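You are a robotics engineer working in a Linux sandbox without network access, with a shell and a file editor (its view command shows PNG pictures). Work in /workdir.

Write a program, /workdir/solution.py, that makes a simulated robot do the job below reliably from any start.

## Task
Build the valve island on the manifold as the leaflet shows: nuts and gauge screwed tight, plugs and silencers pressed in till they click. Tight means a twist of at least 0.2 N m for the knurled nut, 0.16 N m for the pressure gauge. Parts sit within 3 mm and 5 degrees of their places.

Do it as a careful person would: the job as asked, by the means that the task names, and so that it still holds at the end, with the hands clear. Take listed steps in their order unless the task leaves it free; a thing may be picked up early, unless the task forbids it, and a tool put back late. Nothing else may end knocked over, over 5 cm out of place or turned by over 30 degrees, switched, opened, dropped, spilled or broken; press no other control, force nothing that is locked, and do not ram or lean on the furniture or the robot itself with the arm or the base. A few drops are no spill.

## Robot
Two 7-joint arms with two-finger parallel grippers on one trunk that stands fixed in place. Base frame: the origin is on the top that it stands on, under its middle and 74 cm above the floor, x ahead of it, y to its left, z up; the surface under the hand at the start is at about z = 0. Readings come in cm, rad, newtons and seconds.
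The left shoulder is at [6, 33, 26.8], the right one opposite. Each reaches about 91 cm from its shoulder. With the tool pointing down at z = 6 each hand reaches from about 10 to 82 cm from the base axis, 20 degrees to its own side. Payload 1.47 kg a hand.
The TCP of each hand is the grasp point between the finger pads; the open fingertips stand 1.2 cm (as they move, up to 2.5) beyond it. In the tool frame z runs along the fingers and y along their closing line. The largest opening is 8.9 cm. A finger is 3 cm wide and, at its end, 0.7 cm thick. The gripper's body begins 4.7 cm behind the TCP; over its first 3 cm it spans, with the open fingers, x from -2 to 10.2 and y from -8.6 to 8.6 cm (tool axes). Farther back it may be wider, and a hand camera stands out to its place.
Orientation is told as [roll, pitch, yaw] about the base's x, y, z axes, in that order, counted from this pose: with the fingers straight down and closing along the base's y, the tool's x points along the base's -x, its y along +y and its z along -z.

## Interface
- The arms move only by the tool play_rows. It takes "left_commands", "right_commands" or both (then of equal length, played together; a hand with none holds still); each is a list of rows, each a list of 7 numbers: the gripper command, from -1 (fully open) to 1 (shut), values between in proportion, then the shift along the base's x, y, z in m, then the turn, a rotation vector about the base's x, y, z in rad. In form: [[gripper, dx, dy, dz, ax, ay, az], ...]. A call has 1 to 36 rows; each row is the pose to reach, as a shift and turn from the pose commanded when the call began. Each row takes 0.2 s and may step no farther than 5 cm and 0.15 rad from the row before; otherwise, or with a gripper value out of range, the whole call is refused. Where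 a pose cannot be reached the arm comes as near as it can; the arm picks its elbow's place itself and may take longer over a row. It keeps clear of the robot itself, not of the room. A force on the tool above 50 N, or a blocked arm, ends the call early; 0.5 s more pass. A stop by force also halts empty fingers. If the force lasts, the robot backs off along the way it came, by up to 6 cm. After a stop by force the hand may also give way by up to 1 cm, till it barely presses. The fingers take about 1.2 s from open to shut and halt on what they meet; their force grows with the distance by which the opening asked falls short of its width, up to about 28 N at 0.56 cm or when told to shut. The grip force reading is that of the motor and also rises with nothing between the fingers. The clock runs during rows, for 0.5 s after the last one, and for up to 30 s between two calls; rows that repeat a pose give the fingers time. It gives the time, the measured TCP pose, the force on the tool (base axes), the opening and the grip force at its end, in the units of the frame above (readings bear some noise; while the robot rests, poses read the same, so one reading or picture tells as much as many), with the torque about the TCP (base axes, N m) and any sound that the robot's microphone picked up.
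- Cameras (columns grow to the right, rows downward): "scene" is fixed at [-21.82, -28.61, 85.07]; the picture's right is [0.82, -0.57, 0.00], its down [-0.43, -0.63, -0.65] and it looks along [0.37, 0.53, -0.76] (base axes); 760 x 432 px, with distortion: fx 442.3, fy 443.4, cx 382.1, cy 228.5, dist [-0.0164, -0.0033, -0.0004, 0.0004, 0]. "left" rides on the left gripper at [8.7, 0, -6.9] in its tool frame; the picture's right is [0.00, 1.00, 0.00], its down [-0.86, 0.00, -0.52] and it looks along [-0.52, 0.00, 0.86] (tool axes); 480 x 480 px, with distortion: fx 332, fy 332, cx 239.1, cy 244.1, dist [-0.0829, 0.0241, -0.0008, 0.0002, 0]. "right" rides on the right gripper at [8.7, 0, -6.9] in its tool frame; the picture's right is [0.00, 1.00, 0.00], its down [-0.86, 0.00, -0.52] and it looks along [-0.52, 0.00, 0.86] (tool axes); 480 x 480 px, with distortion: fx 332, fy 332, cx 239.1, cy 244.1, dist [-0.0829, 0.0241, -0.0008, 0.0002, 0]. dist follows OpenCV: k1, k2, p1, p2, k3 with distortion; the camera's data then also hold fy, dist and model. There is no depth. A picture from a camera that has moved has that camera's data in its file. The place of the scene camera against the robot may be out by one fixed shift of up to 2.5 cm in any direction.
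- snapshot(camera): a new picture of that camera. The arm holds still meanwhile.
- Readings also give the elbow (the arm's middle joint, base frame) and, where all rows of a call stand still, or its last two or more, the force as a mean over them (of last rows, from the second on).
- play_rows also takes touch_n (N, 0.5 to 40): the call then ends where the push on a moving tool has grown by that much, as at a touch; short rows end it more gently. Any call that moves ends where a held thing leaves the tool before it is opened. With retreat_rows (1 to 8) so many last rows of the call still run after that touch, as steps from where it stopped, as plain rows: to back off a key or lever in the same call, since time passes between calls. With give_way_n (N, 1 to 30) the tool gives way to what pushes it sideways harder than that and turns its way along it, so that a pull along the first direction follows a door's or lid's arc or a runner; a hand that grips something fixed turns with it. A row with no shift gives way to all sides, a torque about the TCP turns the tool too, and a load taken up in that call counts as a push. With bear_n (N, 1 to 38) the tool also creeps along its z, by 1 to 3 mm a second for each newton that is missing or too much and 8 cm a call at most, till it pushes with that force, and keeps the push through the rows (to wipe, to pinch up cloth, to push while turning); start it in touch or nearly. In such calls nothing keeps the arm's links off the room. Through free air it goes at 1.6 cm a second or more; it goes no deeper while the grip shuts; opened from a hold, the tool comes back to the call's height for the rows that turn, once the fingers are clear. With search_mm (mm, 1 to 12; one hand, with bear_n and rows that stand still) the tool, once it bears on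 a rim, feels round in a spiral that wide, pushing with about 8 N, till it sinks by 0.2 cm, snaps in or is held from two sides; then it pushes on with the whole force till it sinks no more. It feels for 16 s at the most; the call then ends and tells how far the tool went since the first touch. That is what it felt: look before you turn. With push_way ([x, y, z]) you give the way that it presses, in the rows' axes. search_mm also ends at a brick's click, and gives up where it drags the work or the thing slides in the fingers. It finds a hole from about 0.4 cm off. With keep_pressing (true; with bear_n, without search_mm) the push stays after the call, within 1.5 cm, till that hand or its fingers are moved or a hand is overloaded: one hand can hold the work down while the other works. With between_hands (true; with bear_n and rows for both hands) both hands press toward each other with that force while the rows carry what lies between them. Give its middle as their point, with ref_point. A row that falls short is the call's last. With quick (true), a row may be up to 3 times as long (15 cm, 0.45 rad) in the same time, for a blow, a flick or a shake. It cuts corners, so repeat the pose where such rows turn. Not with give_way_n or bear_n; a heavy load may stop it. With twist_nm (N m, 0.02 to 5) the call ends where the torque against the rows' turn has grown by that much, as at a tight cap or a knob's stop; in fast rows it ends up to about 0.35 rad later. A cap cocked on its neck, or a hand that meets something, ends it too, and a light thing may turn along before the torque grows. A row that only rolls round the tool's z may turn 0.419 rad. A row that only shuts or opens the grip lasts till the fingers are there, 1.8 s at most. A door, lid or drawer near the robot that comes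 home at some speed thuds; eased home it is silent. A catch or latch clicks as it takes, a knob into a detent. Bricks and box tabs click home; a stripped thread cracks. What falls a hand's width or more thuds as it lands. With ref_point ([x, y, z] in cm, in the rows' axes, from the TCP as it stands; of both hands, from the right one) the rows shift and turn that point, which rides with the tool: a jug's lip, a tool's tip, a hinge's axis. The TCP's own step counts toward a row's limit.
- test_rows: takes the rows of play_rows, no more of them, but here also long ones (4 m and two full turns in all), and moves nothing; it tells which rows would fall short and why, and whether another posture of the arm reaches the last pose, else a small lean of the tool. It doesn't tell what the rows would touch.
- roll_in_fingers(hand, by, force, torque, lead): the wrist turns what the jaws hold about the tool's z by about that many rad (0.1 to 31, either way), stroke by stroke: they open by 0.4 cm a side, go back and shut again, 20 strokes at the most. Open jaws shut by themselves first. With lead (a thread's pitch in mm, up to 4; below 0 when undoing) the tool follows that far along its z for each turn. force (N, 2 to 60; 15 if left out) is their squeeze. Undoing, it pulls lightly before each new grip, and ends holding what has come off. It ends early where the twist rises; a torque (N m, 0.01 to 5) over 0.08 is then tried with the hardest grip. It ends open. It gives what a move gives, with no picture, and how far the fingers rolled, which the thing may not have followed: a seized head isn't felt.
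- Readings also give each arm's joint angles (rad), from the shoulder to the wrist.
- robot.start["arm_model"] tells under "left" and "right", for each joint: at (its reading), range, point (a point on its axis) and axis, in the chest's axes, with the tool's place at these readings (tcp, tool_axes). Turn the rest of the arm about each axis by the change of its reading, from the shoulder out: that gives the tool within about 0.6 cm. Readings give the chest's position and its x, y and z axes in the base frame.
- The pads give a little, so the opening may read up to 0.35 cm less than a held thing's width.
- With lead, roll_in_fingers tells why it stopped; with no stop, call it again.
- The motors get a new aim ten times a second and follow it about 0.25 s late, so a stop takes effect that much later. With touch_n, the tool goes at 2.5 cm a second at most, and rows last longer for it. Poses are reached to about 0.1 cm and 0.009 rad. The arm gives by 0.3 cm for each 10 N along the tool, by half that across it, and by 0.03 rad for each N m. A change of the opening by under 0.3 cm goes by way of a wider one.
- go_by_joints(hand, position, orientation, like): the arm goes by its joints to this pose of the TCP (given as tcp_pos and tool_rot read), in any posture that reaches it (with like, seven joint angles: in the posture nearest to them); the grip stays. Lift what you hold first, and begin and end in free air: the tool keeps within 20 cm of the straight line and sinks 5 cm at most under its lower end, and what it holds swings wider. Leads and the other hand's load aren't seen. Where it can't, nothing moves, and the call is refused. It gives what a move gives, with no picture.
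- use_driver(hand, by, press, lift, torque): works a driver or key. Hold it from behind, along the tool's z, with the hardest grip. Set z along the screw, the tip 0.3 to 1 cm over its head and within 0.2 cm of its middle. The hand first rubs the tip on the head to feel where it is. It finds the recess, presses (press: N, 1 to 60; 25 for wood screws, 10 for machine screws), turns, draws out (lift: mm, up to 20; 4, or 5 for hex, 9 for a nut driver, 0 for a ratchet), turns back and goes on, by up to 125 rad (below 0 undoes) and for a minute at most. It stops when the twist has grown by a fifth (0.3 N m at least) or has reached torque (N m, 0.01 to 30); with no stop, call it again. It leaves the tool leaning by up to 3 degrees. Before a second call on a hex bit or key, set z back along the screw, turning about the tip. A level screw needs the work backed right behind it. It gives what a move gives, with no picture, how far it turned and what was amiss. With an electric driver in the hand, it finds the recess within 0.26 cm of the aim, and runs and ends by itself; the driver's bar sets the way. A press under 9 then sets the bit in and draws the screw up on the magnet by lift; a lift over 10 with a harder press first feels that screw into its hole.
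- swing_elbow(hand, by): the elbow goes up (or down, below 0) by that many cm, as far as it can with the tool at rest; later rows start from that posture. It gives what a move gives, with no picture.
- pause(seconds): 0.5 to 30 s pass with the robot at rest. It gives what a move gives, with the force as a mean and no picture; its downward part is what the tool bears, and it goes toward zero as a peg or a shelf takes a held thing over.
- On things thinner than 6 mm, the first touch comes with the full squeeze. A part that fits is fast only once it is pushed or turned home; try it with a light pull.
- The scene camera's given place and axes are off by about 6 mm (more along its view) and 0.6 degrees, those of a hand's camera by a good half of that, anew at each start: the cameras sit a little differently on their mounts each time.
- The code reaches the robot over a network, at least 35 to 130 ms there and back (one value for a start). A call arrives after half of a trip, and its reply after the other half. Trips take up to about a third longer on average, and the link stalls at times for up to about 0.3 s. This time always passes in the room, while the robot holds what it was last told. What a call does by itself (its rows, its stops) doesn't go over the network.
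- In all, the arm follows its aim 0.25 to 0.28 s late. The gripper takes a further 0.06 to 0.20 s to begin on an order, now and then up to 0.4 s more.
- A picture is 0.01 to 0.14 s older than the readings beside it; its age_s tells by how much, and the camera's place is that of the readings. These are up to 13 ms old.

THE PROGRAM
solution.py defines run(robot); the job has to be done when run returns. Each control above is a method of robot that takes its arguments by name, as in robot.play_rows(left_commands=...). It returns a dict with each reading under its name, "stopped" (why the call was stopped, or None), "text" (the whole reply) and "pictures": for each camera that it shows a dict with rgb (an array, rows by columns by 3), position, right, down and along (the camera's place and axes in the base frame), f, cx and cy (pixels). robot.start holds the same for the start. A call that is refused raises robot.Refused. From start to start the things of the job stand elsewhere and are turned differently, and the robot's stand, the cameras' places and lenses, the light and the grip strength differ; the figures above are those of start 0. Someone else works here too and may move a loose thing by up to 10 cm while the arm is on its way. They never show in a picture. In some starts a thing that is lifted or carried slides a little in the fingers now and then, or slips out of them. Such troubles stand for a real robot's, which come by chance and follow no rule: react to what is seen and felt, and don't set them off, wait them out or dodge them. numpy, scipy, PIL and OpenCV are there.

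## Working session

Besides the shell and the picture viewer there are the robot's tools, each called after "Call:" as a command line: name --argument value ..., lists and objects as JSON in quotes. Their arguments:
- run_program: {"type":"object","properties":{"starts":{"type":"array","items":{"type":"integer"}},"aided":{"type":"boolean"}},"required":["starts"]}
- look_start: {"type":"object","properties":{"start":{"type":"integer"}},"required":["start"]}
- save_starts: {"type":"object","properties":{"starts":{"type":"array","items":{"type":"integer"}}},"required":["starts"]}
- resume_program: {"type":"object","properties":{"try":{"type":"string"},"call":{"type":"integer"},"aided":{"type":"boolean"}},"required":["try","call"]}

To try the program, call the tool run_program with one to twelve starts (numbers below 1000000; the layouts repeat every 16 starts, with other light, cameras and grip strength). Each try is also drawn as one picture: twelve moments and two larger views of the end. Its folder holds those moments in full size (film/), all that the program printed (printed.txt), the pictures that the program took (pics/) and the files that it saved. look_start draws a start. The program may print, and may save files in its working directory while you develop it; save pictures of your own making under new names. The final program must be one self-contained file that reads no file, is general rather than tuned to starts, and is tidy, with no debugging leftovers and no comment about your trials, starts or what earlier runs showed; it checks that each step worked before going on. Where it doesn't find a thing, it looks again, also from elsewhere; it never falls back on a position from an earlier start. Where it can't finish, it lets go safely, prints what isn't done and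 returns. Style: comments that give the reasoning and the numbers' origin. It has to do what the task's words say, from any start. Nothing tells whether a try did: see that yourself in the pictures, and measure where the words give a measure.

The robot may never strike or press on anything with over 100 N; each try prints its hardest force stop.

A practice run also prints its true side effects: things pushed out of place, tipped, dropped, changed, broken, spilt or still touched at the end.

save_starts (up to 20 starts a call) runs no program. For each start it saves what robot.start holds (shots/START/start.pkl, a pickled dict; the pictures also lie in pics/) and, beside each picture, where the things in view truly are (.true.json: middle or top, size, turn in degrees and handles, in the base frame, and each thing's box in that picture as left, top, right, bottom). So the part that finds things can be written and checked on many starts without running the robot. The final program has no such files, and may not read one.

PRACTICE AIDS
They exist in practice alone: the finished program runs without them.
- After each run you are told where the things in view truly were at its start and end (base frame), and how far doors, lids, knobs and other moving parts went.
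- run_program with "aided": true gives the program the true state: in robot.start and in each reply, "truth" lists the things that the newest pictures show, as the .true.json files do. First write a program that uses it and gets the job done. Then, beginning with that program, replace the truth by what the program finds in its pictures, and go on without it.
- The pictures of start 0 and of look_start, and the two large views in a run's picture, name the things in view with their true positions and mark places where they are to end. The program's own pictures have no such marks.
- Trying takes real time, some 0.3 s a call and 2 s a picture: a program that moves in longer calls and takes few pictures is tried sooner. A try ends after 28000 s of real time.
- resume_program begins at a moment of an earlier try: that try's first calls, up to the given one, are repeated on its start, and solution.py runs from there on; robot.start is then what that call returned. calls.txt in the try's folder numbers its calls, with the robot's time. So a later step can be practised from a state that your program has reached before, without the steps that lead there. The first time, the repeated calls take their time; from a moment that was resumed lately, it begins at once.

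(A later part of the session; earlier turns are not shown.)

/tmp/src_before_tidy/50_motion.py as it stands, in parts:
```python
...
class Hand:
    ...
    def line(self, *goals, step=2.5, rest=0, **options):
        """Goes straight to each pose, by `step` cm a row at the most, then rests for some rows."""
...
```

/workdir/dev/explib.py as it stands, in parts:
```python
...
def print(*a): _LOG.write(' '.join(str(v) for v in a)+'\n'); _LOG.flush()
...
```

```bash
cat > /tmp/wrap.py <<'EOF'
import tokenize, io, ast, glob, os, sys
W=100
def options(src, n):
    lines=src.split('\n'); line=lines[n-1]
    toks=list(tokenize.generate_tokens(io.StringIO(src).readline))
    stack=[]; out=[]; prev=None; stmt_indent=0; new=True
    for i,t in enumerate(toks):
        if t.type==tokenize.NEWLINE: new=True
        elif new and t.type not in (tokenize.NL,tokenize.COMMENT,tokenize.INDENT,tokenize.DEDENT): stmt_indent=t.start[1]; new=False
        if t.start[0]==n and stack and prev is not None and prev.end[0]==n and t.type not in (tokenize.NL,tokenize.COMMENT):
            br=stack[-1]; kind=None
            if prev.string==',' and t.string not in ')]}': kind=1
            elif t.string in ('for',): kind=0
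            elif t.string in ('if','and','or'): kind=0.5
            elif t.string in ('+','-','&','|') and t.start[1]>prev.end[1] and toks[i+1].start[1]>t.end[1]: kind=1.5
            elif t.string in ('@','*','/') and t.start[1]>prev.end[1] and toks[i+1].start[1]>t.end[1]: kind=2.5
            if kind is not None:
                a=line[:prev.end[1]]; b=' '*br[1]+line[t.start[1]:]
                if len(a)<=W and len(b)<=W and not br[2]:
                    out.append((3*len(stack)+kind-0.01*len(a)+(1.5 if len(b.strip())<7 else 0),[a,b]))
            if prev.string in '([' and len(stack)==1 and toks[br[3]].start[0]==n:
                # hanging indent if the bracket closes on this line
                d=0
                for u in toks[br[3]:]:
                    if u.string in ('(','[','{'): d+=1
                    if u.string in (')',']','}'):
                        d-=1
                        if d==0: break
                a=line[:prev.end[1]]; b=' '*(stmt_indent+4)+line[t.start[1]:]
                if u.start[0]==n and len(b)<=W and not line.rstrip().endswith(':') and len(line)-u.end[1]<8 and prev.string=='(' and toks[br[3]-1].type==tokenize.NAME: out.append((5.2,[a,b]))
        if t.type==tokenize.OP and t.string in ('(','[','{'):
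            stack.append((t.start[0],t.end[1],toks[i+1].type==tokenize.NL,i))
        if t.type==tokenize.OP and t.string in (')',']','}'): stack.pop()
        prev=t
    return sorted(out)
for f in sorted(glob.glob('/workdir/dev/src/*.py')):
    if 'debug' in f: continue
    src=open(f).read(); orig=ast.dump(ast.parse(src)); n=1
    while n<=src.count('\n'):
        lines=src.split('\n'); l=lines[n-1]
        if len(l)>W and '#DBG' not in l:
            o=options(src,n)
            if o:
                lines[n-1:n]=o[0][1]; src='\n'.join(lines); print(os.path.basename(f)[:2],n); print('\n'.join(o[0][1]))
            else: print(os.path.basename(f)[:2],n,'LEFT')
        n+=1
    assert ast.dump(ast.parse(src))==orig
    if 'write' in sys.argv: open(f,'w').write(src)
EOF
python /tmp/wrap.py
```

```text
10 147
    lows, highs = np.array([(solid.low, solid.high) for solid in solids]).transpose(1, 0,
                                                                                    2)[..., None]
20 31
COLUMNS = [Solid.between((x - radius, y - radius, 0), (x + radius, y + radius, top), 1.05,
                         cylinder=True)
20 147
            rates = np.concatenate([np.cross(axes, tools[:, None, :3, 3] - points), lever * axes],
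                                   2)
30 26 LEFT
30 68
        return self.on_level(
            np.dstack(np.meshgrid(np.arange(2, width, 4), np.arange(2, height, 4))), 0)
30 107
        on_table, on_plate = ((expected == MATERIAL[name]) & (self.clear > 0)
                              for name in ("table", "plate"))
30 117
        self.costs = np.dstack([material_cost(self.colours, name).astype(np.float16)
                                for name in MATERIALS])
32 53
        total = cv2.GaussianBlur(np.dstack([weight[..., None] * (small - usual), weight]),
                                 (0, 0), 6)
33 47
                                                  * (1.4 if prism.length else 0.8)
                                                  for prism in prisms], UNKNOWN)
33 63
        outlines = [np.vstack([prism.corners,
                               self.points[(self.owners == index) & (self.radius > 10)]])
33 88
                cv2.fillConvexPoly(canvas, cv2.convexHull(pixels[own][ahead[own]]), int(values[i]),
                                   shift=3)
33 95
        one, other = ((normals * sight).sum(1) > 0
                      for normals in (self.normals, self.other_normals))
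33 138
SILENCER_SHAPE = Shape(rod("white", (0, 0, 1.73), Z, 2.45, 1.6),
                       rod("white", (0, 0, 4.18), Z, 0.28, 1.34),
33 140
                       rod("navy", (0, 0, 1.73), -Z, 0.35, 1.6),
                       rod("navy", (0, 0, 1.38), -Z, 1.38, 0.74))
33 143
                    rod("white", (0, 0, 3.88), Z, 0, 3.88),
                    rod("brass", (0, 0, 1.92), -Z, 0.72, 1.4),
33 156
                       *(block("metal", (0, y - 0.2, 0.3), y * Y, 2.4, 0.6, 3.8)
                         for y in (-17.8, 17.8)),
35 30
        return [0.0] if self.round and abs(pose[2,
                                                2]) > 0.99 else np.arange(count) * math.tau / count
35 69
        return self.kind.solid(self.pose, 0.15
                               if self.fitted else min(3 / max(self.sharpness, 1), 0.6))
36 16
    pixels, points = picture.level_view(middle - 0.8 * above, middle + 0.8 * above,
                                        MANIFOLD_TOP, step)
36 67
    return (manifold, PORT_POINTS[near],
            picture.project(spots[nearest[near]])) if near.sum() > 4 else None
38 17
    colours = sum(sample(picture.tones, line + side * along[:, None])
                  for side in (-1.2, 0, 1.2)) / 3
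39 25
        layers = [cv2.resize(window[..., i:i + 4], (2 * half + 1,) * 2,
                             interpolation=cv2.INTER_AREA)
39 38
        gains, plain = (self.gains[rows, columns, which]
                        for which in (materials[prisms], materials[0]))
39 43
                near = cv2.dilate(np.uint8(canvas == 1 + index), np.ones((7, 7)))[rows,
                                                                                  columns] > inside
39 46
                gains[inside] = np.maximum(gains, plain)[inside] + np.clip(20 * step - 2.5,
                                                                           -2.5, 2.5)
39 51
        whole = cv2.contourArea(
            cv2.convexHull(picture.project(apply(pose, shape.corners)).astype(np.float32)))
39 75
            index = ((rows + steps) * size + columns + steps) * len(MATERIALS) + canvas[rows,
                                                                                        columns]
39 90
            gains = np.maximum(self.cut_out(there, 1.3 * shape.radius, scale)[0],
                               0) / (scale * density) ** 2
39 98
                matches = self.match(shape, shift((0, 0, level)) @ poses, pixel,
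                                     0.5 * shape.radius + 0.3)
39 101
                peaks = np.flatnonzero((scores >= np.roll(scores, 1))
                                       & (scores >= np.roll(scores, -1)))
39 114
        poses = np.array(
            [turn_about(middle, yaw * Z) @ pose for yaw in (-0.1, -0.05, 0, 0.05, 0.1)])
39 141
        found = [self.judge(kind, self.aligned(kind.shape, pose))
                 for score, kind, pose in guesses[:12]
39 160
        disc = cv2.getStructuringElement(cv2.MORPH_ELLIPSE,
                                         (max(3, int(0.6 / pixel_size) | 1),) * 2)
39 162
        _, _, stats, middles = cv2.connectedComponentsWithStats(
            cv2.morphologyEx(odd, cv2.MORPH_OPEN, disc))
40 19
        return ((points[..., :2] > self.low + margin)
                & (points[..., :2] < self.high - margin)).all(-1)
40 49
            solids.append(
                Solid.between((-9.5, -10.5, 0), (9.5, 10.5, PLATE_TOP + 0.55), 0.12, self.plate))
40 52
            solids += [Solid.between((-5.2, -18, 0), (5.2, 17.6, MANIFOLD_TOP), 0.12,
                                     self.manifold),
40 55
            solids += [Solid.between((STUD_X - 0.4, y - 0.4, 0),
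                                     (STUD_X + 0.4, y + 0.4, STUD_TOP), 0.15,
40 84
        inside = -np.max(np.abs(apply(inverse(self.plate), picture.on_level(pixel, 3.0))[:2])
                         - (9.5, 10.5))
40 105
            if doubtful or share > 0.5 and (part in afresh
                                            or density * share ** 3 > 1.3 * part.sharpness):
40 134
        surplus = [part for part in self.parts if not part.fitted
                   and counts[part.kind] > part.kind.count]
50 106
            count = max(1, math.ceil(np.linalg.norm(by) / step),
                        math.ceil(np.linalg.norm(spin) / 0.13))
50 108
            poses += [moved(begin, by * part, spin * part)
                      for part in np.arange(1, count + 1) / count]
50 141
        return np.minimum(self.arm.clearance(joints, solids),
                          clearance(centres, balls[:, 3], solids))
50 158
        return np.array(
            [base_angle - third, shoulder, third, elbow, 0, math.pi - shoulder - elbow, roll])
50 197
        return self.quickest(goal, vias[self.slack(vias, solids, self.balls()) > TRAVEL_GAP],
                             solids)
50 249
        if stray < 14 and way[:, 2].min() > min(way[0, 2],
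                                                way[-1, 2]) - 3 and steady and self.go(end):
50 305
        self.travel(
            next((joints for joints in best if self.route(joints, solids) is not None), best[0]))
60 102
            group[-1][0], {hand.name: hand.mount for hand in self.hands}, [seen
                                                                           for _, seen in group])
70 70
            group = next(groups) + np.clip(np.round((tips - faces.best)[:, 0] / 4.5), -1,
                                           1).astype(int)
70 98
        return np.array(
            [tools, risen, risen @ shift(-self.back / 2 * Z), risen @ shift(-self.back * Z)])
70 108
            fit[some] = (rows[some][:, :3] @ balls[:, :3].T
                         - balls[:, 3]).min(1) > -rows[some][:, 3]
70 172
    apart = np.min([clearance(apply(tools, balls[:, :3]), balls[:, 3], other_arm)
                    for tools in ways], 0)
80 18
        self.site = Site(same_poses(kind, pose), depth + 0.7, 4.0, lean_cost=2.0
                         if kind in TIGHT else 0.5)
80 59
    freedom = np.array([(*0.06 * across, 0, 0, 0), (*0.1 * closing, 0, 0, 0),
                        (*0.05 * along, 0, 0, 0),
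80 120
    slips = np.array(
        list(itertools.product(np.arange(-1, 7) * 0.25, *[np.arange(-3, 4) * 0.3] * 2)))
80 128
        guess = shift(aside * np.cross(closing, Z)
                      - drop * Z) @ turn_about(pads, tip / shape.radius * closing)
80 145
        part.pose, part.sharpness = moved(part.pose,
                                          (access.place - part.pose)[2, 3] * Z), SHARP / 2
80 158
        tool = turn(Z, quarter * math.pi
                    / 2) @ turn(Y, lean) @ FINGERS_DOWN @ shift(-fingertip(0.0) * Z)
80 166
            yield shift((back, aside,
                         lift)) @ tool, abs(aside) + height + 2 * (1 - quarter % 2), group
80 181
        room = clearance(corners + np.arange(length)[:, None, None] * ahead, np.zeros(len(corners)),
                         standing)
80 313
            self.clicked = bool(self.hand.nudge(0.5 * Z, step=0.07,
                                                touch_n=3)) and self.height < 0.2
80 321
        poses = np.array(
            [turn_about(axis, -angle * Z) @ hand.aim for angle in np.arange(1, 13) * 0.125])
80 327
            if not valid or abs(joints[6]) > 2.6 or hand.slack(joints[None], solids,
                                                               balls)[0] < 0.1:
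80 352
                best = (cost, hand,
                        Access(cost, seat.pose, ways[:, begin], joints[begin], opening), span)
80 371
            hand.line(moved(access.way[0], -1.2 * Z), step=0.15, touch_n=4
                      if seat.kind in TIGHT else 20)
80 387
        self.hand, self.access, span = plan_upright(cell, seat, tips, faces.width,
                                                    faces.width + 0.9,
85 58
        raise Trouble(f"gave up on the {seat.name}"
                      + "".join(f": {last}" for last in troubles[-1:]))
85 80
                                         [pick_site(part)], solids + more).cost
                              for more in ([], island))
85 98
        merit = np.minimum(free, 12) - 0.25 * (off_best_reach(points, hand)
                                               + off_best_reach(points, fitter))
85 121
        for extra, onward in ((9, seat.site),
                              (16, self.spot(hand, seat, part, part.kind.rests[0]))):
85 126
                options.append(
                    (Site(plan.accesses[0].place[None], 1.2, 7.0), extra + plan.cost / 2))
85 133 LEFT
85 152
            anywhere = plan_grasp([hand], kind, grasps,
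                                  sites + [self.spot(hand, own_seat, part, rest)], solids)
85 157
            plan = NO_PLAN if site is None else plan_grasp([hand], kind, grasps, sites + [site],
                                                           solids)
85 170
        hands = sorted(self.cell.hands,
                       key=lambda hand: abs(np.linalg.norm(point - hand.arm.foot) - 38))
85 231
        part = next((part for _, part in self.room.hunches(picture, kind)
                     if near(part.middle, point)), None)
85 240 LEFT
85 245
        for part in sorted(parts,
                           key=lambda part: (-part.moves, tilt_of(part.pose), -part.sharpness)):
85 322
        pose, support = fit_edges(seat.kind.shape, seat.pose, [picture], freedom,
                                  reaches=(8, 5, 3, 2, 2))
85 354
            site = Site(same_poses(seat.kind, moved(seat.pose, height * Z)),
                        seat.site.rise - height, 4.0)
```

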